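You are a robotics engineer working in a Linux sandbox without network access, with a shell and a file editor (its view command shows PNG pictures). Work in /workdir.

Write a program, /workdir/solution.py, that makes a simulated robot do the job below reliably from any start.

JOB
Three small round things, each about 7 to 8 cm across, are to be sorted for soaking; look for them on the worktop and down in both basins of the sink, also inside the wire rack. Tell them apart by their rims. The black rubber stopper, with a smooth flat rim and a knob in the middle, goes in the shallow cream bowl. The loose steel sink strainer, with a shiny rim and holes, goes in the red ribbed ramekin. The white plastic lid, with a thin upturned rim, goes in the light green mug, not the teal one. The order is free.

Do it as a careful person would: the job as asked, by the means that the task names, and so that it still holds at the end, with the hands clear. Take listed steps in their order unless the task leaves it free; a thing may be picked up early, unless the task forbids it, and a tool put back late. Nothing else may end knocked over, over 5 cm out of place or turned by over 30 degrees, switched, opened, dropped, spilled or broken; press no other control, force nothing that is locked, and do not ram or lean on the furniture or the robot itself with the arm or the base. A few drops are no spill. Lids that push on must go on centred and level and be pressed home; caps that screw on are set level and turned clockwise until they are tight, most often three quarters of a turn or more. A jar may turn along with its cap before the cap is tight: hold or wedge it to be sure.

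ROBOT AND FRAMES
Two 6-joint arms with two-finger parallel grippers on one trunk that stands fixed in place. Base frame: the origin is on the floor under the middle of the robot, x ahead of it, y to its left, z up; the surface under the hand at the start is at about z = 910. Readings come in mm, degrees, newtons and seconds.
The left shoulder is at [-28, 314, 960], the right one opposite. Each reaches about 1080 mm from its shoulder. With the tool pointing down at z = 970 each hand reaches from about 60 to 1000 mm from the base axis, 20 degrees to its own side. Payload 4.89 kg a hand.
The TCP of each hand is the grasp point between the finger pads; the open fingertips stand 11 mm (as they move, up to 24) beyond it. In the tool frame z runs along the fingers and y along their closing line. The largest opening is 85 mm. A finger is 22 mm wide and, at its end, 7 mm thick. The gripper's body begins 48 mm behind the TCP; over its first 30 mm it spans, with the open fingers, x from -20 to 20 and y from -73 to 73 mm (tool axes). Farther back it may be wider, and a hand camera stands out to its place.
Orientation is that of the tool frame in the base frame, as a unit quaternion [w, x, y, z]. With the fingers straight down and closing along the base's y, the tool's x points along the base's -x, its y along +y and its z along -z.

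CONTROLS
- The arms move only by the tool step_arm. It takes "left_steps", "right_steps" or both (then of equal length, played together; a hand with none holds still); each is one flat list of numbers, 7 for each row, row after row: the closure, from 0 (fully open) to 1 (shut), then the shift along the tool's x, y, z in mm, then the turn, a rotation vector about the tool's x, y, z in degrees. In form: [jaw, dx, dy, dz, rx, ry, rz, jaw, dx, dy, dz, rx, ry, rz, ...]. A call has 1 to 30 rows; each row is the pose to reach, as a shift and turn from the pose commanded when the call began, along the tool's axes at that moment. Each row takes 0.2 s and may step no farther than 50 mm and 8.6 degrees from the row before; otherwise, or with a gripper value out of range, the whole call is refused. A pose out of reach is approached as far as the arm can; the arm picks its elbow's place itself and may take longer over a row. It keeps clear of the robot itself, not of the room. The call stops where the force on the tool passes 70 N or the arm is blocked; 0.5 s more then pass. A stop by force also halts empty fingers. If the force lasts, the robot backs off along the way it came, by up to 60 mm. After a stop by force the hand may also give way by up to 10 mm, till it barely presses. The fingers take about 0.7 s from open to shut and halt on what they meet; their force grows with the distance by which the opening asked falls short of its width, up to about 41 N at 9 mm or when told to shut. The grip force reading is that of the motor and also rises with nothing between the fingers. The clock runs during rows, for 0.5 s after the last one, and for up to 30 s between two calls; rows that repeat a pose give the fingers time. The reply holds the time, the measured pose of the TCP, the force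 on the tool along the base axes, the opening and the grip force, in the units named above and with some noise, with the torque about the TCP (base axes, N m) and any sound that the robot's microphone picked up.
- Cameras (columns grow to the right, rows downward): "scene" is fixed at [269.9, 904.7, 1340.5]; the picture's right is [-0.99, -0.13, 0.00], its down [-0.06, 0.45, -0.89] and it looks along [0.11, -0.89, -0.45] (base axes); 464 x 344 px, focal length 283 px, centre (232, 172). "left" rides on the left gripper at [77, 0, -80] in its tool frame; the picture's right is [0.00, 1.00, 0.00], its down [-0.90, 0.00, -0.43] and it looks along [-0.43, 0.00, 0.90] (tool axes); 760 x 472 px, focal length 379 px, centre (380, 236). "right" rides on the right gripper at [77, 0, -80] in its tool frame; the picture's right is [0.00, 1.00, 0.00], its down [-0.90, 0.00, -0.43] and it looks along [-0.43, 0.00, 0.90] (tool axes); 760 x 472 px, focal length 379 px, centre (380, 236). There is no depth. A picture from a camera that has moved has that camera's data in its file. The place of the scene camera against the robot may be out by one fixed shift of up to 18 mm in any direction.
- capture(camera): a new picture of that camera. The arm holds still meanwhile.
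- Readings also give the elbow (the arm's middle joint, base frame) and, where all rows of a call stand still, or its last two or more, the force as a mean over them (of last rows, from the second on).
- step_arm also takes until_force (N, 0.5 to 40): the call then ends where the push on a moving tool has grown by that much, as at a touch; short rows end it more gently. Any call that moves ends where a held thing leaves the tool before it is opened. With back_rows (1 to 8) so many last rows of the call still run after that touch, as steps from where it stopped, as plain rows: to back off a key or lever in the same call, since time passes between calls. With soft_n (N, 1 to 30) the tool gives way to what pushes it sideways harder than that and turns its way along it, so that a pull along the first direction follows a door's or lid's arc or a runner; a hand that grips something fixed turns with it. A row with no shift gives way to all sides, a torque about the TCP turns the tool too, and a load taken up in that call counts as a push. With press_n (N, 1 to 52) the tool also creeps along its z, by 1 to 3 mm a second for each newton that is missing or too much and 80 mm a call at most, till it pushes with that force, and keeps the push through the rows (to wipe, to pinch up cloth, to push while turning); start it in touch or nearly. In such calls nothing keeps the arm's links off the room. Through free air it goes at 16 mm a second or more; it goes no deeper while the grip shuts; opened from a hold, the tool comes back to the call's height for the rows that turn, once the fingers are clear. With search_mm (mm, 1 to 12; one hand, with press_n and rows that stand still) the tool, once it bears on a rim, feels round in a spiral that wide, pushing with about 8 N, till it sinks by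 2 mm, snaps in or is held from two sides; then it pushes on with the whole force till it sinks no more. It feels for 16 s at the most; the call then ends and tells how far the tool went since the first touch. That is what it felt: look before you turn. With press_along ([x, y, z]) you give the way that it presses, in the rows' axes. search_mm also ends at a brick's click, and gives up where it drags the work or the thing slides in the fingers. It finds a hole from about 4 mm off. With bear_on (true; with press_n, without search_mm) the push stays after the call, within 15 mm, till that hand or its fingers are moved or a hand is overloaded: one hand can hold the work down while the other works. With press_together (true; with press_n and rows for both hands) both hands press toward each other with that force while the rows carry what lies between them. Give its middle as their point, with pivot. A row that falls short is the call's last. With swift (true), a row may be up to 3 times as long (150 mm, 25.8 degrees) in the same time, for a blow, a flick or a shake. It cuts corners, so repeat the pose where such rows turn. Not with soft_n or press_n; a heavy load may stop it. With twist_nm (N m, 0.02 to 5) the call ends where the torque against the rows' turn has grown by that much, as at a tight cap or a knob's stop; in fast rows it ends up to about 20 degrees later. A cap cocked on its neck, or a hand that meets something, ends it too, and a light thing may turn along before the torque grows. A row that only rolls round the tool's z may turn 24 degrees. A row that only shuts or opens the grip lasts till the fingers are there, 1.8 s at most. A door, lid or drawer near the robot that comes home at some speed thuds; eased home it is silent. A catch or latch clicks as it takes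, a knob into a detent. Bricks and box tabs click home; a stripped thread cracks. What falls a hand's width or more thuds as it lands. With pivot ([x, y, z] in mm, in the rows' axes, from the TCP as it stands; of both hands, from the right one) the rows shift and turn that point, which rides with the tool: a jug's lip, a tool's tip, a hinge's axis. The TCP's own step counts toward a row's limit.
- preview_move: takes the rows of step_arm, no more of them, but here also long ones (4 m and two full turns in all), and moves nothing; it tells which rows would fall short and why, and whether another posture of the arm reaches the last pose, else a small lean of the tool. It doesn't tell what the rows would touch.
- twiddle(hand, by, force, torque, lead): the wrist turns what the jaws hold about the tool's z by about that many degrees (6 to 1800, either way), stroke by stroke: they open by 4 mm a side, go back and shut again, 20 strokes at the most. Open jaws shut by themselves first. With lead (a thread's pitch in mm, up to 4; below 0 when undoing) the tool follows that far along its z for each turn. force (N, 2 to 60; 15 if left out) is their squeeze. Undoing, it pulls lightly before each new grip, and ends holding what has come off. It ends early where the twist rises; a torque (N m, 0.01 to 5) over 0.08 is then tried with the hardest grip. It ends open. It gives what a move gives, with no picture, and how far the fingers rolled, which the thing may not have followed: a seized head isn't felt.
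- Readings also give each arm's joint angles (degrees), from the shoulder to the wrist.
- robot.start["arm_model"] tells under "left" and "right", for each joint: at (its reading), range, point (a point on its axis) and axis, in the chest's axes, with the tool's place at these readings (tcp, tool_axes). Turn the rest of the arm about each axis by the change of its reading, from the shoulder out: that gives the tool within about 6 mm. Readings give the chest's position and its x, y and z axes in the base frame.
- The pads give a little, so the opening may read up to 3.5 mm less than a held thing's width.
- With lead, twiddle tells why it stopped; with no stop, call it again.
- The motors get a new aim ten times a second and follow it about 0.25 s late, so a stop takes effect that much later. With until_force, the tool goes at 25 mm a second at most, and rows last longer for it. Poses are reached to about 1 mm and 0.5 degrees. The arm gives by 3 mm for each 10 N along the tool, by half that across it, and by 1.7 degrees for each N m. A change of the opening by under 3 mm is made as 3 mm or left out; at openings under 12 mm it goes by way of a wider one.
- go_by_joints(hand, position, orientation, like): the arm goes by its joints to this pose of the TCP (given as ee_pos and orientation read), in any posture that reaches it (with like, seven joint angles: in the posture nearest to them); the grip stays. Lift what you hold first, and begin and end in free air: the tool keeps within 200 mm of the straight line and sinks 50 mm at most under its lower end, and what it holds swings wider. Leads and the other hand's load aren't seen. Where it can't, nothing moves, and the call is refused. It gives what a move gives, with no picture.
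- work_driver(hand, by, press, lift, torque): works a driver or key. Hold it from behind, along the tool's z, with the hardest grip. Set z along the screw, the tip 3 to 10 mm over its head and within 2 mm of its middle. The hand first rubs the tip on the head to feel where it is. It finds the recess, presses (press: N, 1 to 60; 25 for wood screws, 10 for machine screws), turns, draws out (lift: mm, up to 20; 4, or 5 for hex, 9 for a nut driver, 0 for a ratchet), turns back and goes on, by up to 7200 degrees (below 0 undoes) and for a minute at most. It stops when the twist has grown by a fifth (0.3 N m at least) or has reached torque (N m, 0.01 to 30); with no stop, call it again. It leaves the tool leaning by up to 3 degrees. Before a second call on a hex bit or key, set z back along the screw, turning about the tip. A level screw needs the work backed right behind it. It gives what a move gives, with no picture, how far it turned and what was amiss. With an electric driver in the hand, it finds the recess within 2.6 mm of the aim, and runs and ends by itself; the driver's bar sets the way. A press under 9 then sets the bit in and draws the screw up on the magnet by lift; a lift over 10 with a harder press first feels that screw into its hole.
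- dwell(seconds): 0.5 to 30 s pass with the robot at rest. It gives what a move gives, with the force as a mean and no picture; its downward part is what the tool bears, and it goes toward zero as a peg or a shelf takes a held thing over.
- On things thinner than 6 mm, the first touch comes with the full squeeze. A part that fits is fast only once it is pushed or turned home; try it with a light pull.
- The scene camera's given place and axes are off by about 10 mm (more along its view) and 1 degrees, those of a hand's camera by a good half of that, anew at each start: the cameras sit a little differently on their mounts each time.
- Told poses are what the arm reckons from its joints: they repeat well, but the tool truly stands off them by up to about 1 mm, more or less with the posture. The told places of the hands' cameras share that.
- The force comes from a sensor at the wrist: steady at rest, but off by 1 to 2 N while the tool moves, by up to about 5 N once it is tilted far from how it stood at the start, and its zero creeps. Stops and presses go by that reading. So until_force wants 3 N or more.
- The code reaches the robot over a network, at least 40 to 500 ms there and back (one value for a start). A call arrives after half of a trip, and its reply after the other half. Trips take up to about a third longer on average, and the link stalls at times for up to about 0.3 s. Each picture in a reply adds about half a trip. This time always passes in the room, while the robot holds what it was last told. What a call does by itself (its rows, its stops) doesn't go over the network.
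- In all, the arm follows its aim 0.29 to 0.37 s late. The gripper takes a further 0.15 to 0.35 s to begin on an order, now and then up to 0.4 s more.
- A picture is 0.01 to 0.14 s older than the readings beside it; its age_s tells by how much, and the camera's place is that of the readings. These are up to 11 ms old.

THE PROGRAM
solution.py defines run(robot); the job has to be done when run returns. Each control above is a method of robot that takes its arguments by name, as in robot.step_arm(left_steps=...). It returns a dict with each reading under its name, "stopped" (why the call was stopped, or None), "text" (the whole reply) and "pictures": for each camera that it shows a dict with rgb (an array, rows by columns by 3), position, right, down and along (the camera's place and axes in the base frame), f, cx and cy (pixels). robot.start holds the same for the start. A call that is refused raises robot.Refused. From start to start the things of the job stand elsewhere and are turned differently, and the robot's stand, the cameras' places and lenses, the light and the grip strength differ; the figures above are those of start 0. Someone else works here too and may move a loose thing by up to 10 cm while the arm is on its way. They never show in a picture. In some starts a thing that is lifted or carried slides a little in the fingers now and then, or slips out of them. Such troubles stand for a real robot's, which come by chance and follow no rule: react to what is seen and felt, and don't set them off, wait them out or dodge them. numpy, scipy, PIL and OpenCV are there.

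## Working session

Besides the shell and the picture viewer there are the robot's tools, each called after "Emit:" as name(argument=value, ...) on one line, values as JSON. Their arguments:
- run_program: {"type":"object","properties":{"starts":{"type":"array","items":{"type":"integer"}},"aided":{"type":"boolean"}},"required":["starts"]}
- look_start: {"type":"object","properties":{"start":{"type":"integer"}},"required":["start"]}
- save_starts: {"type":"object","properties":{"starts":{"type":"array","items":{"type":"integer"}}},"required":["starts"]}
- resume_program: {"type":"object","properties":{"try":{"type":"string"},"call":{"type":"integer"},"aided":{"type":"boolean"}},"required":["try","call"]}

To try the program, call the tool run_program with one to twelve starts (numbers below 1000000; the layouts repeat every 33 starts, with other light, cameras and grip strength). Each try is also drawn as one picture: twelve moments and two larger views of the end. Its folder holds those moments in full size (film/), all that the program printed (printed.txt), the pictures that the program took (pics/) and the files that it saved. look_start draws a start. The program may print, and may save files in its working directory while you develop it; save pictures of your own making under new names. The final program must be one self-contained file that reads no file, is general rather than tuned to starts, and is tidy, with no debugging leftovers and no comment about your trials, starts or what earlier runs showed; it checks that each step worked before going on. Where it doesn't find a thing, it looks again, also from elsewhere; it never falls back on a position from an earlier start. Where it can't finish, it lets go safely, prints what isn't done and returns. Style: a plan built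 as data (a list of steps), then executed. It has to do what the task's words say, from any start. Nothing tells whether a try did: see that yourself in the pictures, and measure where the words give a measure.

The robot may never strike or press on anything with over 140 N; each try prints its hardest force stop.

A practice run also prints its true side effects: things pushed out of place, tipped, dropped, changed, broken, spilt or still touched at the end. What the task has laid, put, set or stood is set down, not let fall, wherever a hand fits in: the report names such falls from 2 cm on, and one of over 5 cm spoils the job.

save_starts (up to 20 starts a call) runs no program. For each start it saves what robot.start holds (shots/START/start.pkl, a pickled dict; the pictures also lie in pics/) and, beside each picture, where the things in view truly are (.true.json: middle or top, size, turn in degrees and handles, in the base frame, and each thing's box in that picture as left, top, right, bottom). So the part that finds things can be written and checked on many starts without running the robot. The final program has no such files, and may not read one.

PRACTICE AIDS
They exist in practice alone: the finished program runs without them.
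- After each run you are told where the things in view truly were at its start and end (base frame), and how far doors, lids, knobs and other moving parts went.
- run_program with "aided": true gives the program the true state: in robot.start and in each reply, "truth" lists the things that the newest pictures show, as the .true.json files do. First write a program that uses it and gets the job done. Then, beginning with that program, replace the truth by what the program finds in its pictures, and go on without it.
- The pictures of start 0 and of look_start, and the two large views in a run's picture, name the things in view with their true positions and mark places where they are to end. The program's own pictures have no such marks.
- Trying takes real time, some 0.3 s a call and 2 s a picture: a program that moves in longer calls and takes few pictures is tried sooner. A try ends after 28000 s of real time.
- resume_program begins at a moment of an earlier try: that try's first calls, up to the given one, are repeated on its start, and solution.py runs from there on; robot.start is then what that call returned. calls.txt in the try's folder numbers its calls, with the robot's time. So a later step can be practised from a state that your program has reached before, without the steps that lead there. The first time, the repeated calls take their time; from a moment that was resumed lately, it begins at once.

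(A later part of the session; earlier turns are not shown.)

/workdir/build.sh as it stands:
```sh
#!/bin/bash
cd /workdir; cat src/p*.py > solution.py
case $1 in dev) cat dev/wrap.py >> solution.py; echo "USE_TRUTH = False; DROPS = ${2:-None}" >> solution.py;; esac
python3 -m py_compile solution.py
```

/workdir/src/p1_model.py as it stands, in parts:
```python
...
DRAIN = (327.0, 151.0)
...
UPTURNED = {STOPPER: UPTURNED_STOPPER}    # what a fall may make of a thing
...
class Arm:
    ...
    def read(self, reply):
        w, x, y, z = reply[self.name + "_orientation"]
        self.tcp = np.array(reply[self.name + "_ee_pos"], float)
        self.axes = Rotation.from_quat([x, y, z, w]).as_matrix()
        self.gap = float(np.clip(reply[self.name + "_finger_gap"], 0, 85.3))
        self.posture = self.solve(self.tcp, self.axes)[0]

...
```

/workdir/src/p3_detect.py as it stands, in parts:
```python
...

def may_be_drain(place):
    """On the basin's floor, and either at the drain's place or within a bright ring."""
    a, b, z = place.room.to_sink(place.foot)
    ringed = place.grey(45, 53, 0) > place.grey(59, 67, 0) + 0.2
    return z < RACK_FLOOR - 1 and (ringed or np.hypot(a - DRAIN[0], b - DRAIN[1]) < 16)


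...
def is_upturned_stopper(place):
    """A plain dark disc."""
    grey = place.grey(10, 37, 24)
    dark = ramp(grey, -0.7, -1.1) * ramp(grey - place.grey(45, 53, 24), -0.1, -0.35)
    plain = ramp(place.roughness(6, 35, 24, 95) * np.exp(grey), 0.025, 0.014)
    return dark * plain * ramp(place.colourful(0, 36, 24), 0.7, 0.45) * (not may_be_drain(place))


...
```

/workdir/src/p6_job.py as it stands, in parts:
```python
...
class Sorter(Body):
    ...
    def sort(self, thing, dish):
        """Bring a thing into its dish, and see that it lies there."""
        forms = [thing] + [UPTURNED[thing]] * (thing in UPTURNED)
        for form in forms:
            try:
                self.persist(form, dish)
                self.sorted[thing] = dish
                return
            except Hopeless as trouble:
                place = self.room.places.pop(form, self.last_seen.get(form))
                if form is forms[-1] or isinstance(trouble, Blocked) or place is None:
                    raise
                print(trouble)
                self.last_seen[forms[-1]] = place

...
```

```bash
cd /workdir; cat src/p4_grip.py src/p5_body.py; cat dev/wrap.py; cat t5.py; cat fake.py
```

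```text
# ---------------------------------------------------------------- choosing how to reach

@dataclass
class Reach:
    """A tool pose at a thing or a dish, and the straight way out from it."""
    cost: float
    tcp: np.ndarray
    axes: np.ndarray
    way_out: np.ndarray


def orientations(side_lean, step=15):
    angles = np.array(list(itertools.product(range(0, 360, step), range(-45, 46, 5),
                                             range(-side_lean, side_lean + 1, 5))), float)
    return tool_axes(angles)


def lean_of(axes):
    return np.degrees(np.arccos(np.clip(-axes[..., 2, 2], -1, 1)))


def tips_drop(axes, gap):
    """How far the fingertips' lowest corner lies below their middle."""
    return 11 * abs(axes[..., 2, 0]) + (gap / 2 + 7.5) * abs(axes[..., 2, 1])


def grip_tcp(thing, foot, axes):
    """The TCP that has the pads on the thing, with the fingertips just clear of what is below."""
    rise = thing.grip_z - thing.tips_z - tips_drop(axes, thing.opening)
    slope = axes[..., 2, 0]
    across = np.sign(slope) * (np.clip(rise / np.maximum(abs(slope), 1e-6), -11, 11) - 11) / 2
    if thing.off_centre:
        across = np.where(slope > 0.01, -1, 1) * thing.off_centre
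    along = finger_reach(thing.width) + (rise - across * slope) / axes[..., 2, 2]
    return foot + thing.grip_z * UP - across[..., None] * axes[..., 0] - along[..., None] * axes[..., 2]


def release_tcp(hold, seat, axes, narrow):
    """The TCP that has the held thing on its seat, or the fingertips just over a narrow mouth."""
    thing, upright = hold.thing, axes @ hold.axes[:, 2]
    tcp = seat + thing.height / 2 * (UP - upright) - axes @ hold.foot
    if narrow:
        tips = finger_reach(thing.width) * -axes[..., 2, 2] + tips_drop(axes, thing.width)
        tcp[..., 2] = seat[2] + tips + 2
    return tcp


def reach_costs(arm, room, tcp, axes, way_out, gap, hold=None):
    """A cost for each pose with its way out: upright and roomy is best; inf if it can't be."""
    shares = np.array([0, 0.15, 0.3, 0.5, 0.75, 1])
    way = tcp[:, None] + shares[:, None] * way_out[:, None]
    postures, allowed = arm.solve(way, np.repeat(axes[:, None], len(shares), 1))
    costs = np.full(len(tcp), np.inf)
    usable = np.flatnonzero(allowed.all(1) & (np.ptp(postures[..., 5], axis=1) < 1))
    usable = usable[arm.clearance(postures[usable, 0], room, gap) > -3]
    for part in np.array_split(usable, len(usable) // 100 + 1) if len(usable) else []:
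        free = arm.clearance(postures[part].reshape(-1, 6), room, gap).reshape(len(part), -1)
        outer = arm.clearance(postures[part, -1], room, gap, hold)
        least, pose = free.min(1), np.degrees(postures[part, 0])
        cost = (lean_of(axes[part]) + 5 * np.maximum(12 - least, 0) + np.maximum(25 - outer, 0)
                + 0.04 * abs(pose[:, 5]) + 0.5 * np.maximum(25 - (pose[:, 2] - pose[:, 1]), 0))
        costs[part] = np.where((least > -3) & (outer > 3), cost, np.inf)
    return costs


def grip_options(arm, room, thing, foot, axes):
    tcp = grip_tcp(thing, foot, axes)
    way_out = -axes[..., 2] * (90 if foot[2] > WORKTOP - 20 else 140)
    costs = reach_costs(arm, room, tcp, axes, way_out, thing.opening)
    for missed_tcp, missed_axes in arm.misses:
        costs += 40 * (norm(tcp - missed_tcp) < 15) * (np.sum(axes * missed_axes, (1, 2)) > 2.75)
    return costs, tcp, way_out


def release_costs(arm, room, thing, seat, narrow, axes):
    """For each way to grip, the cost of the best release at the seat that it allows."""
    tcp = grip_tcp(thing, seat, axes)
    costs = reach_costs(arm, room, tcp + 2 * narrow * UP, axes, 90 * UP + 0 * tcp, thing.opening)
    usable = np.isfinite(costs)
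    if not usable.any():
        return costs
    off_level = np.degrees(np.arccos(np.clip(axes[:, 2] @ axes[usable, 2].T, -1, 1)))
    return np.where(off_level <= thing.slack, costs[usable] + 0.8 * off_level, np.inf).min(1)


def plan_grip(arm, room, thing, foot, seat, narrow, keep=None):
    """The best grip that also lets the thing be put on the seat; keep is a favoured one."""
    axes = orientations(thing.side_lean)
    costs, tcp, way_out = grip_options(arm, room, thing, foot, axes)
    if np.isfinite(costs).any():
        costs = costs + release_costs(arm, room, thing, seat, narrow, axes)
    favour = 0 if keep is None else 8 * np.all(abs(axes - keep) < 1e-6, (1, 2))
    best = np.argmin(costs - favour)
    return Reach(costs[best], tcp[best], axes[best], way_out[best])


def plan_release(arm, room, seat, narrow):
    """The best pose in which to let go of the held thing."""
    hold = arm.hold
    axes = np.concatenate([orientations(hold.thing.side_lean), arm.axes[None]])
    off_level = np.degrees(np.arccos(np.clip(axes[:, 2] @ hold.axes[:, 2], -1, 1)))
    axes, off_level = (values[off_level <= hold.thing.slack] for values in (axes, off_level))
    tcp = release_tcp(hold, seat, axes, narrow)
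    costs = reach_costs(arm, room, tcp, axes, 90 * UP + 0 * tcp, hold.thing.opening, hold)
    spin = np.degrees(abs(arm.solve(tcp, axes)[0][:, 5] - arm.posture[5]))
    costs = costs + 1.5 * off_level + 0.08 * spin
    best = np.argmin(costs)
    if costs[best] == np.inf:
        raise NoWay(f"the {arm.name} hand cannot put the {hold.thing.name} there")
    return Reach(costs[best], tcp[best], axes[best], 90 * UP)


def fall_risk(room, feet):
    """How bad it would be if a held thing slipped out over each of these places."""
    local = room.to_sink(feet)
    over_basin = (local[..., 0] > 0) & (local[..., 1] > 30)
    risk = ramp(worktop_inset(local), 65, 20) * np.where(over_basin, 0.3, 1)
    for item, foot in room.places.items():
        risk = np.maximum(risk, 0.6 * ramp(norm((feet - foot)[..., :2]) - item.radius, 45, 0))
    return risk + 0.12


def carry_vias(arm, goal, room):
    """Postures on the way to the goal that keep a held thing over bare worktop where they can."""
    _, tcp, axes = arm.chain(np.array([arm.posture, goal]))
    start, end = tcp + axes @ arm.hold.foot

    def within_reach(feet):
        share = norm(feet - start) / (norm(feet - start) + norm(feet - end) + 1e-6)
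        between = arm.posture + share[:, None] * (goal - arm.posture)
        axes = arm.chain(between)[2]
        postures, usable = arm.solve(feet - axes @ arm.hold.foot, axes)
        usable &= abs(postures - between)[:, 5] < np.pi / 2
        usable &= arm.clearance(postures, room, arm.gap, arm.hold) > room.margin
        return feet[usable], postures[usable]

    stops = np.vstack([start, within_reach(room.to_base(CARRY_SPOTS))[0], end])
    legs = np.linspace(stops[:, None] + 0 * stops, stops + 0 * stops[:, None], 30)
    lengths = norm(legs[-1] - legs[0])
    costs = fall_risk(room, legs).mean(0) * lengths + 15 * (lengths > 0)
    first, second = np.unravel_index(np.argmin(costs[0, :, None] + costs + costs[:, -1]), costs.shape)
    way = stops[[0, first, second, -1]]
    feet = [np.linspace(a, b, int(np.ceil(norm(b - a) / 160)), endpoint=False) for a, b in zip(way, way[1:])]
    feet = np.vstack(feet)[1:]
    feet = feet[feet[:, 2] > WORKTOP]
    return within_reach(feet)[1] if len(feet) else []


def plan_route(arm, goal, room):
    """Postures that lead to the goal; with a load, by the safer way round if that is free."""
    if arm.hold:
        stops = [arm.posture, *carry_vias(arm, goal, room), goal]
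        with contextlib.suppress(NoWay):
            return [via for a, b in zip(stops, stops[1:]) for via in find_route(arm, a, b, room)]
    return find_route(arm, arm.posture, goal, room)


def look_postures(arm, room, target, distance, slant, spin):
    """Postures that show the target above the fingers, best first.

    The view should run along slant (sink frame, per mm of descent), the hand be spun by spin.
    """
    angles = itertools.product(range(0, 360, 15), range(-40, 41, 8), range(-24, 25, 8))
    axes = np.repeat(tool_axes(list(angles)), 3, 0)
    farther = np.tile([0, 0.2, 0.45], len(axes) // 3)
    ray = axes @ [-0.27, 0, 0.963]
    eye = target - ray * (distance * (1 + farther))[:, None]
    postures, allowed = arm.solve(eye - axes @ [77, 0, -80], axes)
    wanted = room.axes @ [slant[0], slant[1], -1]
    costs = np.degrees(np.arccos(np.clip(ray @ wanted / norm(wanted), -1, 1)))
    costs += 40 * farther + 0.15 * lean_of(axes)
    if spin is None:
        costs += 0.04 * np.degrees(abs(postures[:, 5] - arm.posture[5]) + abs(postures[:, 5]))
    else:
        costs += 0.4 * abs(np.degrees(postures[:, 5]) - spin)
    shares = np.linspace(0, 0.75, 12)[:, None]
    sight = room.furniture_distance(eye[:, None] + shares * (target - eye)[:, None])
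    allowed &= np.all(sight > 40 * shares[:, 0], 1)
    order = [i for i in np.argsort(costs) if allowed[i]]
    for first in range(0, len(order), 100):
        some = postures[order[first:first + 100]]
        yield from some[arm.clearance(some, room, arm.gap, arm.hold) > room.margin + 10]


# ---------------------------------------------------------------- moving and looking

class Body:
    """Moves the arms, works the fingers and takes pictures."""
    ROW_MM, ROW_DEGREES, CALL_ROWS = 35.0, 5.5, 28

    def __init__(self, robot):
        self.robot = robot
        self.arms = {name: Arm(name, robot.start) for name in ("right", "left")}
        self.room = Room(list(self.arms.values()))

    def play(self, arm, poses, **options):
        """Go through tool poses, one a row; tell why the arm was stopped, if it was."""
        for first in range(0, len(poses), self.CALL_ROWS):
            part, rows = poses[first:first + self.CALL_ROWS], []
            for tcp, axes in part + part[-1:] * 2:
                turn = Rotation.from_matrix(arm.axes.T @ axes).as_rotvec(degrees=True)
                rows += [arm.closure, *((tcp - arm.tcp) @ arm.axes), *turn]
            reply = self.robot.step_arm(**{arm.name + "_steps": list(map(float, rows))}, **options)
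            arm.read(reply)
            if arm.hold and (arm.gap < arm.hold.thing.squeeze + 3 or "left the tool" in str(reply["stopped"])):
                thing, foot = arm.hold.thing, arm.tcp + arm.axes @ arm.hold.foot
                arm.hold = None
                raise Lost(thing, foot, "slipped out of the fingers")
            if reply["stopped"]:
                return reply["stopped"]
        return None

    def go_straight(self, arm, tcp, axes=None, row_mm=ROW_MM, **options):
        turn = np.zeros(3) if axes is None else Rotation.from_matrix(arm.axes.T @ axes).as_rotvec()
        count = int(max(norm(tcp - arm.tcp) / row_mm, np.degrees(norm(turn)) / self.ROW_DEGREES)) + 1
        poses = [(arm.tcp + t * (tcp - arm.tcp), arm.axes @ Rotation.from_rotvec(t * turn).as_matrix())
                 for t in np.arange(1, count + 1) / count]
        return self.play(arm, poses, **options)

    def feel_towards(self, arm, tcp, axes=None, force=5.0):
        """Go slowly to a place or to the first touch; True if it touched."""
        return bool(self.go_straight(arm, tcp, axes, 5.0, until_force=force))

    def go_round(self, arm, goal):
        """Go to a posture by a free way."""
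        start = arm.posture
        poses = [arm.chain(start)[1:]]
        for via in plan_route(arm, goal, self.room):
            _, tcp, axes = arm.chain(np.linspace(start, via, 40))
            turns = Rotation.from_matrix(np.swapaxes(axes[:-1], 1, 2) @ axes[1:]).magnitude()
            rows = 39 * max(norm(np.diff(tcp, axis=0)).max() / self.ROW_MM,
                            np.degrees(turns.max()) / self.ROW_DEGREES)
            poses += zip(*arm.chain(np.linspace(start, via, int(np.ceil(rows)) + 1)[1:])[1:])
            start = via
        stopped = self.play(arm, poses)
        if stopped:
            reached = int(np.argmin([norm(tcp - arm.tcp) for tcp, _ in poses]))
            self.go_straight(arm, *poses[max(reached - 2, 0)])
            raise Blocked(f"the {arm.name} arm met something: {stopped}")
        if norm(arm.tcp - poses[-1][0]) > 10:
            raise NoWay(f"the {arm.name} arm fell short")

    def go_to(self, arm, tcp, axes):
        self.go_round(arm, arm.solve(tcp, axes)[0])

    def set_gap(self, arm, gap):
        arm.closure = float(np.clip(1 - gap / 85, 0, 1))
        arm.read(self.robot.step_arm(**{arm.name + "_steps": [arm.closure, 0, 0, 0, 0, 0, 0] * 3}))

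    def park(self, arm):
        """Fold an arm up at its own side, high over everything."""
        rests = np.radians([[arm.side * bearing, -28, 55, 90, 0, 0] for bearing in range(50, -21, -10)])
        rest = rests[np.argmax(arm.clearance(rests, self.room, arm.gap) > self.room.margin + 10)]
        if norm((arm.posture - rest) * Arm.TRAVEL) > 30:
            self.go_round(arm, rest)

    def make_way_for(self, arm):
        for other in self.arms.values():
            if other is not arm:
                self.park(other)

    def look(self, arm):
        return View(self.robot.capture(camera=arm.name)["pictures"][arm.name], arm)

    def look_at(self, arm, target, distance, slant=(0, 0), spin=None):
        """A view of a place, as nearly in the way asked for as the arm can get."""
        postures = look_postures(arm, self.room, target, distance, slant, spin)
        for posture in itertools.islice(postures, 0, 12, 3):
            try:
                self.go_round(arm, posture)
            except NoWay:
                continue
            return self.look(arm)
        raise NoWay(f"the {arm.name} camera cannot get a view of that place")




# ================================================================ practice wrapper
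import pickle as _pickle, time as _time
_run = run
_NAMES = {"upturned sink stopper": "sink stopper", "sink stopper": "sink stopper", "sink strainer": "sink strainer", "plastic lid": "plastic lid", "cream bowl": "cream bowl", "red ramekin": "ramekin", "light green mug": "green mug"}
_T, _LOG, _S, _V = {}, [], {}, {}
import builtins as _b


def print(*a):
    with open("trace.txt", "a") as f:
        _b.print(*a, file=f)
    t = str(a[0])
    if t[0] not in " [" and " is in the " not in t and "dropped" not in t:
        _b.print(t[:110])


def _foot(item):
    t = _T.get(_NAMES[item.name])
    if t is None:
        return None
    p = np.array(list(t["centre"][:2]) + [t["foot_top_z"][0]], float)
    if item is MUG:
        a = np.radians(t["yaw"]); p[:2] -= 18.5 * np.array([np.cos(a), np.sin(a)])
    return p


class _Robot:
    def __init__(s, r):
        s.r, s.start, s.Refused, s.n, s.last = r, r.start, r.Refused, 0, r.start
        for t in r.start.get("truth") or []:
            _T[t["name"]] = t

    def __getattr__(s, name):
        def call(**k):
            r = getattr(s.r, name)(**k); s.n += 1; s.last = {**s.last, **r}
            for t in r.get("truth") or []:
                _T[t["name"]] = t
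            if r.get("stopped") and "as much as was asked" not in r["stopped"]:
                print("   call", s.n, "STOPPED", r["stopped"], r["left_finger_gap"], r["right_finger_gap"])
            return r
        return call


def run(robot):
    global detect, inside_contrast
    np.set_printoptions(precision=1, suppress=True, linewidth=200)
    rb = _Robot(robot)
    look = Body.look

    def logged(self, arm):
        import inspect
        v = look(self, arm); _S["b"] = self
        st = [f for f in inspect.stack(0)[1:7]]
        _LOG.append(dict(pic=rb.last["pictures"][arm.name], hand=arm.name, tcp=arm.tcp, axes=arm.axes, gap=arm.gap, call=rb.n,
                         hold=arm.hold and (arm.hold.thing.name, arm.hold.foot, arm.hold.axes), truth=rb.last.get("truth"),
                         stack=[f.function for f in st], places={i.name: p for i, p in self.room.places.items()}))
        v.index = len(_LOG) - 1
        if arm.hold and rb.last.get("truth"):
            t = _T[_NAMES[arm.hold.thing.name]]; h = arm.hold
            mid = arm.tcp + arm.axes @ (h.foot + h.axes[:, 2] * h.thing.height / 2)
            print("      in hand off", (np.array(t["centre"]) - mid) @ arm.axes, "tilt", t.get("tilt"), "model", round(float(np.degrees(np.arccos(min(1, arm.axes[2] @ h.axes[:, 2])))), 1))
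        return v
    Body.look = logged
    real = detect

    def det(item, view, room, near=None, within=0):
        if USE_TRUTH:
            p = _foot(item)
            if p is None:
                return 0, None
            p[2] = room.zone_floor(p)
            return 1, p
        sc, p = real(item, view, room, near, within)
        if near is not None or sc >= SIGNS[item].least:
            t = _foot(item)
            print(f"      pic {view.index} {item.name} {sc:.2f}", p, "" if t is None or p is None else f"err {p - t} at {room.to_sink(t).round()} tilt {_T[_NAMES[item.name]].get('tilt')}")
        return sc, p
    detect = det
    inside = inside_contrast

    def ins(thing, dish, view, room):
        t = _foot(thing) is not None and _foot(dish) is not None and norm((_foot(thing) - _foot(dish))[:2]) < dish.radius - 10
        r = inside(thing, dish, view, room)
        print("      inside", thing.name, round(float(r), 2), "truth", t)
        if _T:
            _V[thing.name] = (bool(t), round(float(r), 1), _T.get(_NAMES[thing.name], {}).get("tilt"))
        return r
    inside_contrast = ins
    for name in ("calibrate", "place_sink", "survey", "map_room", "search", "look_for", "choose_leg", "take", "let_go", "put_in", "put_down", "lies_in", "feel_towards", "set_gap", "clear_hands"):
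        def wrap(name=name, f=getattr(Sorter, name)):
            def g(self, *a, **k):
                t, r = _time.process_time(), "raised"
                try:
                    r = f(self, *a, **k)
                    return r
                finally:
                    arm = a[0] if a and isinstance(a[0], Arm) else None
                    x = ""
                    if arm: x = f"{arm.name} tcp {arm.tcp} lean {lean_of(arm.axes):.0f} gap {arm.gap} F {rb.last[arm.name + '_wrist_force']}"
                    if name == "feel_towards": x += f" aim {a[1]}"
                    if name == "calibrate": x = self.arms[k["hand"]].mount
                    if name == "place_sink": x = self.room.sink * [1, 1, 57.3]
                    if name == "choose_leg" and r != "raised": r = (r[0].name, r[1])
                    print(f"[{rb.n} t{rb.last['time']:.0f} cpu{_time.process_time() - t:.0f}] {name}", [i.name for i in a if isinstance(i, (Thing, Dish))], x, "" if r is None else f"-> {r}")
            return g
        setattr(Sorter, name, wrap())
    if DROPS:
        global ATTEMPTS
        ATTEMPTS = 16
        play, left, rng = Body.play, dict(zip((LID, STOPPER, STRAINER), DROPS)), np.random.default_rng()

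        def dropping(self, arm, poses, **o):
            k = rng.geometric(1 / 22) - 1
            if not (arm.hold and not o and left.get(arm.hold.thing) and k < len(poses)):
                return play(self, arm, poses, **o)
            h, self.CALL_ROWS = arm.hold, 20
            left[h.thing] -= 1
            if k > 12:
                play(self, arm, poses[:k - 8]); poses, k = poses[k - 8:], 8
            part, rows = (poses + poses[-1:] * 6)[:k + 6], []
            for n, (tcp, axes) in enumerate(part):
                rows += [arm.closure if n < k else max(0, 1 - (h.thing.width + 12) / 85), *((tcp - arm.tcp) @ arm.axes), *Rotation.from_matrix(arm.axes.T @ axes).as_rotvec(degrees=True)]
            arm.read(self.robot.step_arm(**{arm.name + "_steps": list(map(float, rows))}))
            del self.CALL_ROWS
            arm.hold, arm.closure = None, rows[-7]
            print("  DROP", h.thing.name, self.room.to_sink(part[k + 2][0] + part[k + 2][1] @ h.foot).round())
            raise Lost(h.thing, arm.tcp + arm.axes @ h.foot, "dropped")
        Body.play = dropping
    try:
        _run(rb)
    finally:
        _b.print(list(_V.values()))
        b = _S.get("b") or Body(robot)
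        for e in _LOG:
            e["pic"] = dict(e["pic"], rgb=cv2.imencode(".png", e["pic"]["rgb"])[1])
        _pickle.dump(dict(log=_LOG, mount={h: a.mount for h, a in b.arms.items()}, sink=b.room.sink, rack=None if b.room.rack_load is None else b.room.rack_load.astype(np.float16),
                          start={k: v for k, v in robot.start.items() if k != "pictures"}), open("log.pkl", "wb"))
from cand import *
np.set_printoptions(precision=1,suppress=True);U=S.UPTURNED_STOPPER
def f(r):
    V,room,A,D=loadlog(r,S);o=[]
    for v in V:
        if v.hold or not v.T:continue
        dishes(V,room,v.index);t=v.F.get('sink stopper');up=t is not None and v.T['sink stopper']['tilt']>170
        for floor,rg,rm in S.zones(U,room):
            rg=S.visible_part(v,rm,floor,*rg)
            if floor>900 and v.index%4:continue
            for s,p in S.rims(S.SIGNS[U],v,rm,floor,*rg) if rg else []:
                if s<.3:continue
                P=S.Place(v,rm,p);g=P.grey(10,37,24);near=t is not None and S.norm((p-t)[:2])<14
                o.append((r[9:],v.index,'UP' if near and up else 'st' if near else '--',round(s,2),round(g,2),round(g-P.grey(45,53,24),2),round(P.roughness(6,35,24,95)*np.exp(g),4),round(P.colourful(0,36,24),2),round(float(s*S.is_upturned_stopper(P)),2),round(S.norm(p-v.camera()[0])),str((p-t)[:2]) if near else str(room.to_sink(p).round())))
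    return o
R=sum(Pool(2).map(f,['014_start7','014_start4','014_start23','013_start22'],1),[])
p=lambda r:print(*[x if isinstance(x,(str,int)) else round(float(x),3) for x in r])
U_=[r for r in R if r[2]=='UP']
for r in U_[::max(1,len(U_)//14)]:p(r)
print()
for r in sorted([r for r in R if r[2]!='UP'],key=lambda r:-np.nan_to_num(r[8]))[:14]:p(r)
# kinematic stand-in for planner tests
from common import *
import sys,time
from scipy.spatial.transform import Rotation as Ro
S=load()
class Fake:
    class Refused(Exception):pass
    def __init__(s,st):
        s.start=pickle.load(open(f'shots/{st}/start.pkl','rb'));s.s=dict(s.start);T,s.k=truth(st);s.F=feet(T);s.held={};s.t=0;s.calls=0;s.pics=0
    def pose(s,h):
        q=s.s[h+'_orientation'];return np.array(s.s[h+'_ee_pos'],float),Ro.from_quat(list(q[1:])+[q[0]]).as_matrix()
    def step_arm(s,left_steps=None,right_steps=None,until_force=None):
        h='left' if left_steps else 'right';r=np.array(left_steps or right_steps).reshape(-1,7);assert len(r)<=30
        d=np.diff(np.vstack([np.zeros(7),r]),axis=0);assert S.norm(d[:,1:4]).max()<50 and S.norm(d[:,4:]).max()<8.6,d
        p,R=s.pose(h);p=p+R@r[-1,1:4];R=R@Ro.from_rotvec(r[-1,4:],degrees=True).as_matrix();q=Ro.from_matrix(R).as_quat()
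        s.s[h+'_ee_pos']=p;s.s[h+'_orientation']=[q[3],*q[:3]];g=85*(1-r[-1,0]);s.t+=len(r)*.2+.8;s.calls+=1
        if h in s.held:
            t,f=s.held[h];s.F[t.name]=p+R@f
            if g>t.width:
                del s.held[h]
                if s.F[t.name][2]<910:s.F[t.name][2]=910
        else:
            for t in(S.LID,S.STOPPER,S.STRAINER):
                if S.norm(p-s.F[t.name]-[0,0,20])<35 and g<t.width:s.held[h]=t,R.T@(s.F[t.name]-p)
        s.s[h+'_finger_gap']=s.held[h][0].width if h in s.held else g;s.s['stopped']=None
        if until_force==3.5:s.s['stopped']='touch';s.s[h+'_ee_pos']=p+[0,0,14];s.F[s.held[h][0].name]+=[0,0,14]
        return s.s
    def capture(s,camera):
        s.pics+=1;return s.s
def go(st):
    f=Fake(st)
    S.fit_mount=lambda *a:True;S.fit_sink=lambda *a:f.k;S.carve_rack=lambda *a:np.load('rack.npy')
    def det(item,view,room,near=None,within=0):
        p=f.F[item.name].copy();p[2]=room.zone_floor(p);return 1,p
    S.detect=det;S.inside_contrast=lambda t,d,*a:2*(S.norm((f.F[t.name]-f.F[d.name])[:2])<15);S.worktop_colour=lambda *a:1
    def bare(p,v):
        l=(p-[*f.k[:2],0])@S.turn_z(f.k[2]);return S.norm(l[:2]-[278,-1113])>160 and l[1]<400
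    S.is_bare=bare
    o=[]
    lg=S.Sorter.let_go;tk=S.Sorter.take
    def let_go(self,arm,reach,*a):o.append(f"put[{reach.cost:.0f} lean {S.lean_of(reach.axes):.0f}]");return lg(self,arm,reach,*a)
    def take(self,arm,thing,*a):
        tk(self,arm,thing,*a);o.append(f"| {thing.name.split()[1]} {arm.name[0]} lean {S.lean_of(arm.axes):.0f}")
    S.Sorter.let_go=let_go;S.Sorter.take=take
    t=time.time();S.print=lambda *a:(print('   !'+str(a[0]),flush=True) if ' is in ' not in str(a[0]) else 0)
    S.run(f);S.Sorter.let_go=lg;S.Sorter.take=tk
    print(st,f'cpu {time.time()-t:.0f} sim {f.t:.0f} calls {f.calls} pics {f.pics}',*o,flush=True)
pr=S.plan_route;R=[]
def plan_route(arm,goal,room):
    r=pr(arm,goal,room)
    if arm.hold:
        P=np.vstack([np.linspace(a,b,20) for a,b in zip([arm.posture]+r,r)]);_,t,ax=arm.chain(P);R.append((CUR,arm.hold.thing.name,room.to_sink(t+ax@arm.hold.foot),[(room.to_sink(p),i.radius) for i,p in room.places.items()]))
    return r
S.plan_route=plan_route
for st in sys.argv[1:]:
    CUR=int(st);go(CUR)
pickle.dump(R,open(f'routes{sys.argv[1]}.pkl','wb'))
```

```bash
cd /workdir; python3 - <<'E'
import re
p='src/p6_job.py';s=open(p).read()
s=s.replace("forms = [thing] + [UPTURNED[thing]] * (thing in UPTURNED)","forms = [thing, UPTURNED[thing]] if thing in UPTURNED else [thing]")
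open(p,'w').write(s)
p='src/p3_detect.py';s=open(p).read()
s=s.replace("def may_be_drain(place):","def may_be_drain(place, within=16):").replace("b - DRAIN[1]) < 16)","b - DRAIN[1]) < within)").replace("(not may_be_drain(place))","(not may_be_drain(place, 35))")
open(p,'w').write(s)
E
./build.sh; python3 t5.py; (python3 fake.py $(seq 0 2 32) > f0b.out 2>&1 &) ; (python3 fake.py $(seq 1 2 31) > f1b.out 2>&1 &) ; sleep 1
```

```text
7 27 UP 0.8 -1.75 -0.75 0.009 0.15 0.8 365 [ 1.9 -1.1]
7 33 UP 0.79 -2.12 -0.99 0.008 0.14 0.79 319 [ 1.  -0.4]
7 36 UP 0.67 -2.49 -0.86 0.007 0.31 0.67 386 [ 0.5 -0.9]
7 41 UP 0.47 -1.85 -0.99 0.031 0.34 0.0 454 [ 0.8 -2.2]
7 53 UP 0.76 -1.96 -0.85 0.011 0.14 0.76 376 [-1.  -0.9]
7 56 UP 0.78 -1.85 -0.81 0.012 0.16 0.78 362 [-0.7 -0.6]
7 60 UP 0.79 -1.44 -0.68 0.012 0.11 0.79 195 [ 1.5 -1.1]
7 73 UP 0.79 -1.41 -0.64 0.012 0.1 0.79 195 [ 1.4 -0.9]
4 24 UP 0.32 -2.86 -0.82 0.006 0.16 0.32 665 [ -7.1 -11.8]
4 27 UP 0.8 -2.39 -0.9 0.004 0.15 0.8 386 [-0.4 -0.5]
4 33 UP 0.76 -2.38 -0.9 0.003 0.3 0.76 273 [-0.4 -0.4]
4 36 UP 0.77 -2.46 -0.9 0.003 0.34 0.77 273 [-0.4 -0.6]
4 39 UP 0.73 -2.32 -0.89 0.003 0.37 0.73 273 [-0.2 -1. ]
4 42 UP 0.74 -2.44 -0.88 0.003 0.34 0.74 273 [-0.1 -0. ]
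4 45 UP 0.73 -2.22 -0.84 0.004 0.32 0.73 275 [-0.2 -0.8]

4 13 st 0.68 -3.03 -1.06 0.005 0.27 0.68 498 [-8.2 -1.9]
4 20 -- 0.67 -2.95 -1.27 0.007 0.41 0.67 266 [330. 236. 638.]
4 22 st 0.63 -3.0 -1.31 0.007 0.35 0.63 266 [ -9.7 -10. ]
4 21 st 0.57 -2.81 -1.07 0.011 0.29 0.57 387 [-0.6 -1.1]
4 9 -- 0.54 -3.09 -1.25 0.007 0.13 0.54 726 [331. 223. 638.]
22 83 st 0.81 -2.53 -0.75 0.017 0.58 0.27 748 [-9.  -0.1]
22 66 st 0.85 -2.65 -0.75 0.011 0.63 0.25 720 [-7.  -0.9]
7 13 st 0.59 -2.64 -1.19 0.021 0.4 0.23 478 [-5.5  3.3]
22 13 st 0.64 -2.38 -0.85 0.022 0.52 0.11 472 [-3.  3.]
22 78 st 0.35 -2.58 -1.01 0.014 0.63 0.1 780 [-6.8 -8.4]
23 55 -- 0.32 -2.76 -0.47 0.022 0.14 0.09 567 [ 302. -289.  655.]
22 12 -- 0.3 -2.23 -0.22 0.006 0.54 0.09 487 [  32. -232.  655.]
22 65 st 0.59 -2.34 -0.89 0.023 0.49 0.08 380 [-6.3 -0.2]
22 87 st 0.68 -2.27 -1.08 0.023 0.55 0.07 262 [-6.8 -4.2]
```

```bash
cd /workdir; sleep 560; cat f0.out f1.out | sort -n > /tmp/a; cat f0b.out f1b.out | sort -n > /tmp/b; cat /tmp/b
```

```text
0 cpu 47 sim 262 calls 72 pics 27 | lid r lean 0 put[1 lean 0] | stopper r lean 0 put[1 lean 0] | strainer l lean 5 put[11 lean 5] | strainer r lean 0 put[0 lean 0]
1 cpu 29 sim 255 calls 65 pics 26 | lid r lean 0 put[1 lean 0] | stopper l lean 0 put[1 lean 0] | strainer l lean 0 put[4 lean 0]
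2 cpu 38 sim 267 calls 71 pics 27 | lid r lean 0 put[0 lean 0] | stopper r lean 20 put[25 lean 20] | strainer l lean 5 put[14 lean 5] | strainer r lean 0 put[0 lean 0]
3 cpu 36 sim 277 calls 74 pics 27 | lid r lean 0 put[0 lean 0] | stopper r lean 0 put[0 lean 0] | strainer l lean 11 put[32 lean 16] | strainer r lean 0 put[11 lean 0]
4 cpu 59 sim 314 calls 83 pics 28 | lid r lean 0 put[0 lean 0] | stopper l lean 20 put[23 lean 20] | stopper r lean 0 put[0 lean 0] | strainer l lean 21 put[28 lean 21] | strainer r lean 0 put[0 lean 0]
5 cpu 47 sim 311 calls 82 pics 28 | lid r lean 0 put[0 lean 0] | stopper l lean 5 put[7 lean 5] | stopper r lean 0 put[0 lean 0] | strainer l lean 0 put[4 lean 0] | strainer r lean 0 put[0 lean 0]
6 cpu 29 sim 322 calls 84 pics 28 | lid r lean 0 put[13 lean 5] | stopper l lean 15 put[18 lean 15] | stopper r lean 0 put[0 lean 0] | strainer l lean 14 put[32 lean 18] | strainer r lean 0 put[0 lean 0]
7 cpu 46 sim 285 calls 73 pics 27 | lid r lean 0 put[1 lean 0] | stopper l lean 20 put[45 lean 30] | strainer l lean 0 put[4 lean 0] | strainer r lean 0 put[0 lean 0]
8 cpu 12 sim 296 calls 76 pics 27 | lid r lean 0 put[0 lean 0] | stopper l lean 10 put[11 lean 10] | stopper r lean 0 put[0 lean 0] | strainer l lean 5 put[15 lean 7]
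9 cpu 12 sim 270 calls 68 pics 26 | lid l lean 0 put[0 lean 0] | stopper l lean 5 put[18 lean 10] | strainer l lean 0 put[5 lean 0]
10 cpu 38 sim 290 calls 74 pics 27 | lid r lean 0 put[0 lean 0] | stopper l lean 10 put[23 lean 15] | strainer l lean 0 put[4 lean 0] | strainer r lean 0 put[0 lean 0]
11 cpu 29 sim 313 calls 84 pics 28 | lid r lean 0 put[0 lean 0] | stopper l lean 5 put[7 lean 5] | stopper r lean 0 put[0 lean 0] | strainer l lean 0 put[17 lean 5] | strainer r lean 0 put[0 lean 0]
12 cpu 32 sim 271 calls 73 pics 27 | lid r lean 0 put[0 lean 0] | stopper l lean 15 put[20 lean 15] | strainer l lean 0 put[4 lean 0] | strainer r lean 0 put[0 lean 0]
13 cpu 53 sim 310 calls 80 pics 27 | lid l lean 5 put[80 lean 35] | stopper l lean 0 put[0 lean 0] | strainer l lean 0 put[5 lean 0] | strainer r lean 35 put[49 lean 40]
14 cpu 25 sim 307 calls 77 pics 27 | lid r lean 0 put[50 lean 20] | stopper l lean 25 put[50 lean 35] | strainer l lean 21 put[28 lean 21] | strainer r lean 0 put[0 lean 0]
15 cpu 27 sim 315 calls 81 pics 28 | lid r lean 0 put[13 lean 5] | stopper l lean 5 put[12 lean 5] | stopper r lean 0 put[0 lean 0] | strainer l lean 0 put[17 lean 5] | strainer r lean 0 put[0 lean 0]
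16 cpu 13 sim 240 calls 64 pics 26 | lid l lean 0 put[50 lean 20] | stopper l lean 0 put[0 lean 0] | strainer l lean 0 put[4 lean 0]
17 cpu 10 sim 279 calls 69 pics 26 | lid r lean 0 put[38 lean 15] | stopper l lean 20 put[22 lean 20] | strainer l lean 0 put[5 lean 0]
18 cpu 10 sim 253 calls 65 pics 26 | lid r lean 0 put[0 lean 0] | stopper l lean 5 put[7 lean 5] | strainer l lean 5 put[5 lean 5]
19 cpu 29 sim 323 calls 85 pics 28 | lid r lean 0 put[13 lean 5] | stopper l lean 15 put[41 lean 25] | stopper r lean 0 put[0 lean 0] | strainer l lean 11 put[14 lean 11] | strainer r lean 0 put[0 lean 0]
20 cpu 13 sim 270 calls 68 pics 26 | lid r lean 0 put[0 lean 0] | stopper l lean 10 put[24 lean 15] | strainer l lean 0 put[5 lean 0]
21 cpu 22 sim 287 calls 74 pics 27 | lid r lean 0 put[0 lean 0] | stopper l lean 15 put[15 lean 15] | strainer l lean 5 put[29 lean 11] | strainer r lean 0 put[0 lean 0]
22 cpu 24 sim 316 calls 82 pics 28 | lid r lean 0 put[0 lean 0] | stopper l lean 0 put[26 lean 10] | stopper r lean 0 put[0 lean 0] | strainer l lean 5 put[25 lean 7] | strainer r lean 0 put[0 lean 0]
23 cpu 25 sim 258 calls 72 pics 27 | lid r lean 0 put[0 lean 0] | stopper r lean 5 put[9 lean 5] | strainer l lean 0 put[4 lean 0] | strainer r lean 0 put[11 lean 0]
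24 cpu 27 sim 282 calls 73 pics 27 | lid r lean 0 put[0 lean 0] | stopper l lean 10 put[10 lean 10] | strainer l lean 0 put[5 lean 0] | strainer r lean 0 put[0 lean 0]
25 cpu 29 sim 262 calls 72 pics 27 | lid r lean 0 put[0 lean 0] | stopper r lean 0 put[4 lean 0] | strainer l lean 0 put[4 lean 0] | strainer r lean 0 put[13 lean 5]
26 cpu 28 sim 276 calls 74 pics 27 | lid r lean 0 put[0 lean 0] | stopper l lean 15 put[17 lean 15] | strainer l lean 0 put[4 lean 0] | strainer r lean 0 put[8 lean 0]
27 cpu 26 sim 265 calls 73 pics 27 | lid r lean 0 put[0 lean 0] | stopper r lean 0 put[0 lean 0] | strainer l lean 11 put[29 lean 16] | strainer r lean 0 put[0 lean 0]
28 cpu 12 sim 301 calls 78 pics 27 | lid r lean 0 put[2 lean 0] | stopper l lean 10 put[36 lean 20] | stopper r lean 0 put[0 lean 0] | strainer l lean 5 put[5 lean 5]
29 cpu 32 sim 271 calls 73 pics 27 | lid r lean 0 put[0 lean 0] | stopper l lean 15 put[17 lean 15] | strainer l lean 0 put[4 lean 0] | strainer r lean 5 put[18 lean 10]
30 cpu 31 sim 277 calls 75 pics 27 | lid r lean 0 put[0 lean 0] | stopper l lean 5 put[9 lean 5] | strainer l lean 0 put[5 lean 0] | strainer r lean 0 put[0 lean 0]
31 cpu 29 sim 313 calls 82 pics 28 | lid r lean 0 put[0 lean 0] | stopper l lean 10 put[17 lean 10] | stopper r lean 0 put[0 lean 0] | strainer l lean 11 put[13 lean 11] | strainer r lean 0 put[0 lean 0]
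32 cpu 28 sim 280 calls 74 pics 27 | lid r lean 0 put[0 lean 0] | stopper l lean 20 put[45 lean 30] | strainer l lean 0 put[4 lean 0] | strainer r lean 0 put[0 lean 0]
```

```bash
cd /workdir; ./build.sh dev "(0,5,0)"
```

```text
(no output)
```

Emit:
run_program(starts=[4,7,10,14,17,28], aided=true)

```text
start 4: the program ran to its end; ended at 1530 s after 398 calls; force stops 0; side effects: none; picture: runs/015_start4/film.png
truly, at the start (base frame, mm): sink stopper middle [907.0, 462.0, 650.0], turned -156.0 degrees; cream bowl middle [798.0, -459.0, 932.0], turned -76.0 degrees; sink strainer middle [837.0, -77.0, 671.0], turned -90.0 degrees; ramekin middle [524.0, -696.0, 933.0], turned -152.0 degrees; plastic lid middle [491.0, -425.0, 915.0], turned -58.0 degrees; green mug middle [715.0, -711.0, 955.0], turned 151.0 degrees
truly, at the end (base frame, mm): sink stopper middle [891.0, -63.0, 690.0], turned -76.0 degrees; cream bowl middle [798.0, -459.0, 932.0], turned -76.0 degrees; sink strainer middle [523.0, -698.0, 951.0], turned -143.0 degrees; ramekin middle [524.0, -696.0, 933.0], turned -152.0 degrees; green mug middle [715.0, -711.0, 955.0], turned 151.0 degrees
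truly, parts that move: dishwasher program dial turns from 0 (shut) to 240 (open) degrees: 0 at the start, 0 to 0 on the way, 0 at the end; tap lever turns from 0 (shut) to 30 (open) degrees: -0 at the start, -0 to -0 on the way, -0 at the end; temperature collar turns from 0 (shut) to 90 (open) degrees: -0 at the start, -0 to -0 on the way, -0 at the end; tap spout turns from 0 (shut) to 60 (open) degrees: 0 at the start, 0 to 0 on the way, 0 at the end; soap pump slides from 0 (shut) to 13 (open) mm: -0 at the start, -0 to -0 on the way, -0 at the end; grinding plate turns from 0 (shut) to 360 (open) degrees: 0 at the start, 0 to 0 on the way, 0 at the end; disposer button slides from 0 (shut) to 5 (open) mm: -0 at the start, -0 to -0 on the way, -0 at the end
the plastic lid slipped out of the fingers
the left camera cannot get a view of that place
the sink stopper is nowhere to be seen
the fingers missed the upturned sink stopper
the fingers missed the upturned sink stopper
the fingers missed the upturned sink stopper
the fingers missed the upturned sink stopper
the fingers missed the upturned sink stopper
the fingers missed the upturned sink stopper
the fingers missed the upturned sink stopper
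the fingers missed the upturned sink stopper
the fingers missed the upturned sink stopper
the fingers missed the upturned sink stopper
the fingers missed the upturned sink stopper
the fingers missed the upturned sink stopper
the fingers missed the upturned sink stopper
the fingers missed the upturned sink stopper
the fingers missed the upturned sink stopper
the upturned sink stopper slipped out of the fingers
sort: the upturned sink stopper would not go in
the sink strainer is not where it was
the fingers missed the sink strainer
the fingers missed the sink strainer
the fingers missed the sink strainer
the fingers missed the sink strainer
the fingers missed the sink strainer
the fingers missed the sink strainer
the sink strainer slipped out of the fingers
the sink stopper is NOT in the cream bowl
[(True, 1.4, 0), (False, 0.6, 180), (True, 2.0, 4)]

start 7: the program ran to its end; ended at 1623 s after 631 calls; force stops 0; side effects: none; picture: runs/015_start7/film.png
truly, at the start (base frame, mm): sink stopper middle [850.0, 426.0, 650.0], turned 153.0 degrees; cream bowl middle [780.0, -251.0, 932.0], turned 18.0 degrees; sink strainer middle [788.0, 23.0, 671.0], turned -90.0 degrees; ramekin middle [584.0, -531.0, 933.0], turned -64.0 degrees; plastic lid middle [498.0, -91.0, 915.0], turned 176.0 degrees; green mug middle [748.0, -605.0, 955.0], turned 114.0 degrees
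truly, at the end (base frame, mm): sink stopper middle [733.0, -216.0, 957.0], turned -80.0 degrees; cream bowl middle [780.0, -251.0, 932.0], turned 18.0 degrees; sink strainer middle [584.0, -534.0, 951.0], turned -129.0 degrees; ramekin middle [584.0, -532.0, 933.0], turned -63.0 degrees; green mug middle [748.0, -605.0, 955.0], turned 114.0 degrees
truly, parts that move: dishwasher program dial turns from 0 (shut) to 240 (open) degrees: 0 at the start, 0 to 0 on the way, 0 at the end; tap lever turns from 0 (shut) to 30 (open) degrees: -0 at the start, -0 to -0 on the way, -0 at the end; temperature collar turns from 0 (shut) to 90 (open) degrees: -0 at the start, -0 to -0 on the way, -0 at the end; tap spout turns from 0 (shut) to 60 (open) degrees: 0 at the start, 0 to 0 on the way, 0 at the end; soap pump slides from 0 (shut) to 13 (open) mm: -0 at the start, -0 to -0 on the way, -0 at the end; grinding plate turns from 0 (shut) to 360 (open) degrees: 0 at the start, 0 to 0 on the way, 0 at the end; disposer button slides from 0 (shut) to 5 (open) mm: -0 at the start, -0 to -0 on the way, -0 at the end
the cream bowl is not where it was
the cream bowl is not where it was
the cream bowl is not where it was
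the cream bowl is not where it was
the cream bowl is not where it was
the cream bowl is not where it was
the cream bowl is not where it was
the cream bowl is not where it was
the cream bowl is not where it was
the cream bowl is not where it was
the cream bowl is not where it was
the cream bowl is not where it was
the cream bowl is not where it was
the cream bowl is not where it was
the sink stopper would not go in
the cream bowl is not where it was
the cream bowl is not where it was
the cream bowl is not where it was
the cream bowl is not where it was
the cream bowl is not where it was
the cream bowl is not where it was
the cream bowl is not where it was
the cream bowl is not where it was
the cream bowl is not where it was
the cream bowl is not where it was
the cream bowl is not where it was
the cream bowl is not where it was
the cream bowl is not where it was
the cream bowl is not where it was
the cream bowl is not where it was
the cream bowl is not where it was
sort: the upturned sink stopper would not go in
the sink strainer slipped out of the fingers
the sink stopper is NOT in the cream bowl
[(True, 1.4, 0), (True, 1.7, 4)]

start 10: the program ran to its end; ended at 1445 s after 415 calls; force stops 0; side effects: none; picture: runs/015_start10/film.png
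truly, at the start (base frame, mm): sink stopper middle [703.0, 441.0, 650.0], turned 128.0 degrees; cream bowl middle [653.0, -298.0, 932.0], turned 45.0 degrees; sink strainer middle [787.0, -27.0, 671.0], turned -90.0 degrees; ramekin middle [559.0, -499.0, 933.0], turned 120.0 degrees; plastic lid middle [444.0, -96.0, 915.0], turned 57.0 degrees; green mug middle [865.0, -297.0, 955.0], turned -8.0 degrees
truly, at the end (base frame, mm): sink stopper middle [674.0, 551.0, 650.0], turned 179.0 degrees; cream bowl middle [653.0, -298.0, 932.0], turned 45.0 degrees; sink strainer middle [559.0, -500.0, 951.0], turned -137.0 degrees; ramekin middle [559.0, -501.0, 933.0], turned 120.0 degrees; green mug middle [865.0, -297.0, 955.0], turned -8.0 degrees
truly, parts that move: dishwasher program dial turns from 0 (shut) to 240 (open) degrees: 0 at the start, 0 to 0 on the way, 0 at the end; tap lever turns from 0 (shut) to 30 (open) degrees: -0 at the start, -0 to -0 on the way, -0 at the end; tap spout turns from 0 (shut) to 60 (open) degrees: 0 at the start, 0 to 0 on the way, 0 at the end; soap pump slides from 0 (shut) to 13 (open) mm: -0 at the start, -0 to -0 on the way, -0 at the end; disposer button slides from 0 (shut) to 5 (open) mm: -0 at the start, -0 to -0 on the way, -0 at the end; grinding plate turns from 0 (shut) to 360 (open) degrees: 0 at the start, 0 to 0 on the way, 0 at the end
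the fingers missed the sink stopper
the sink stopper is not where it was
the fingers missed the sink stopper
the fingers missed the sink stopper
the fingers missed the sink stopper
the fingers missed the sink stopper
the sink stopper is not where it was
the fingers missed the sink stopper
the fingers missed the sink stopper
the sink stopper is not where it was
the sink stopper is not where it was
the fingers missed the sink stopper
the sink stopper is not where it was
the fingers missed the sink stopper
the fingers missed the sink stopper
the sink stopper would not go in
the fingers missed the upturned sink stopper
the fingers missed the upturned sink stopper
the fingers missed the upturned sink stopper
the fingers missed the upturned sink stopper
the fingers missed the upturned sink stopper
the fingers missed the upturned sink stopper
the fingers missed the upturned sink stopper
the fingers missed the upturned sink stopper
the fingers missed the upturned sink stopper
the fingers missed the upturned sink stopper
the fingers missed the upturned sink stopper
the fingers missed the upturned sink stopper
the fingers missed the upturned sink stopper
the fingers missed the upturned sink stopper
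the fingers missed the upturned sink stopper
the fingers missed the upturned sink stopper
sort: the upturned sink stopper would not go in
the sink stopper is NOT in the cream bowl
[(True, 1.6, 0), (False, 0.5, 180), (True, 1.9, 1)]

start 14: the program ran to its end; ended at 467 s after 134 calls; force stops 0; side effects: none; picture: runs/015_start14/film.png
truly, at the start (base frame, mm): sink stopper middle [829.0, 388.0, 650.0], turned 31.0 degrees; cream bowl middle [800.0, -271.0, 932.0], turned -90.0 degrees; sink strainer middle [887.0, -77.0, 671.0], turned -90.0 degrees; ramekin middle [552.0, -517.0, 933.0], turned -178.0 degrees; plastic lid middle [557.0, -234.0, 915.0], turned 105.0 degrees; green mug middle [994.0, -398.0, 955.0], turned -25.0 degrees
truly, at the end (base frame, mm): sink stopper middle [800.0, -270.0, 929.0], turned 154.0 degrees; cream bowl middle [800.0, -271.0, 932.0], turned -90.0 degrees; sink strainer middle [554.0, -517.0, 951.0], turned -134.0 degrees; ramekin middle [552.0, -517.0, 933.0], turned -178.0 degrees; green mug middle [994.0, -398.0, 955.0], turned -25.0 degrees
truly, parts that move: tap lever turns from 0 (shut) to 30 (open) degrees: -0 at the start, -0 to -0 on the way, -0 at the end; temperature collar turns from 0 (shut) to 90 (open) degrees: -0 at the start, -0 to -0 on the way, -0 at the end; tap spout turns from 0 (shut) to 60 (open) degrees: 0 at the start, 0 to 0 on the way, 0 at the end; soap pump slides from 0 (shut) to 13 (open) mm: -0 at the start, -0 to -0 on the way, -0 at the end; disposer button slides from 0 (shut) to 5 (open) mm: -0 at the start, -0 to -0 on the way, -0 at the end; grinding plate turns from 0 (shut) to 360 (open) degrees: 0 at the start, 0 to 0 on the way, 0 at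 the end
the fingers missed the sink stopper
[(True, 2.0, 0), (True, 1.5, 0), (True, 1.6, 2)]

start 17: the program ran to its end; ended at 376 s after 113 calls; force stops 0; side effects: none; picture: runs/015_start17/film.png
truly, at the start (base frame, mm): sink stopper middle [828.0, 832.0, 650.0], turned 75.0 degrees; cream bowl middle [700.0, 28.0, 932.0], turned -90.0 degrees; sink strainer middle [788.0, 223.0, 671.0], turned -90.0 degrees; ramekin middle [559.0, -181.0, 933.0], turned -75.0 degrees; plastic lid middle [481.0, 251.0, 915.0], turned -14.0 degrees; green mug middle [923.0, -149.0, 955.0], turned 11.0 degrees
truly, at the end (base frame, mm): sink stopper middle [700.0, 28.0, 929.0], turned 15.0 degrees; cream bowl middle [700.0, 28.0, 932.0], turned -90.0 degrees; sink strainer middle [559.0, -182.0, 951.0], turned -135.0 degrees; ramekin middle [559.0, -181.0, 933.0], turned -75.0 degrees; green mug middle [923.0, -148.0, 955.0], turned 11.0 degrees
truly, parts that move: disposer button slides from 0 (shut) to 5 (open) mm: -0 at the start, -0 to -0 on the way, -0 at the end; tap lever turns from 0 (shut) to 30 (open) degrees: -0 at the start, -0 to -0 on the way, -0 at the end; temperature collar turns from 0 (shut) to 90 (open) degrees: -0 at the start, -0 to -0 on the way, -0 at the end; tap spout turns from 0 (shut) to 60 (open) degrees: 0 at the start, 0 to 0 on the way, 0 at the end; soap pump slides from 0 (shut) to 13 (open) mm: -0 at the start, -0 to -0 on the way, -0 at the end; grinding plate turns from 0 (shut) to 360 (open) degrees: 0 at the start, 0 to 0 on the way, 0 at the end
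[(True, 1.7, 0), (True, 1.6, 0), (True, 2.2, 2)]

start 28: the program ran to its end; ended at 450 s after 139 calls; force stops 0; side effects: none; picture: runs/015_start28/film.png
truly, at the start (base frame, mm): sink stopper middle [947.0, 423.0, 650.0], turned -65.0 degrees; cream bowl middle [750.0, -378.0, 932.0], turned -90.0 degrees; sink strainer middle [838.0, 23.0, 671.0], turned -90.0 degrees; ramekin middle [521.0, -297.0, 933.0], turned 71.0 degrees; plastic lid middle [754.0, -241.0, 915.0], turned -95.0 degrees; green mug middle [778.0, -557.0, 955.0], turned -76.0 degrees
truly, at the end (base frame, mm): sink stopper middle [751.0, -377.0, 929.0], turned -175.0 degrees; cream bowl middle [750.0, -378.0, 932.0], turned -90.0 degrees; sink strainer middle [521.0, -294.0, 951.0], turned -120.0 degrees; ramekin middle [520.0, -297.0, 933.0], turned 70.0 degrees; green mug middle [778.0, -557.0, 955.0], turned -76.0 degrees
truly, parts that move: dishwasher program dial turns from 0 (shut) to 240 (open) degrees: 0 at the start, 0 to 0 on the way, 0 at the end; tap lever turns from 0 (shut) to 30 (open) degrees: -0 at the start, -0 to -0 on the way, -0 at the end; temperature collar turns from 0 (shut) to 90 (open) degrees: -0 at the start, -0 to -0 on the way, -0 at the end; tap spout turns from 0 (shut) to 60 (open) degrees: 0 at the start, 0 to 0 on the way, 0 at the end; soap pump slides from 0 (shut) to 13 (open) mm: -0 at the start, -0 to -0 on the way, -0 at the end; grinding plate turns from 0 (shut) to 360 (open) degrees: 0 at the start, 0 to 0 on the way, 0 at the end
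[(True, 1.6, 0), (True, 1.9, 0), (True, 2.3, 4)]
```

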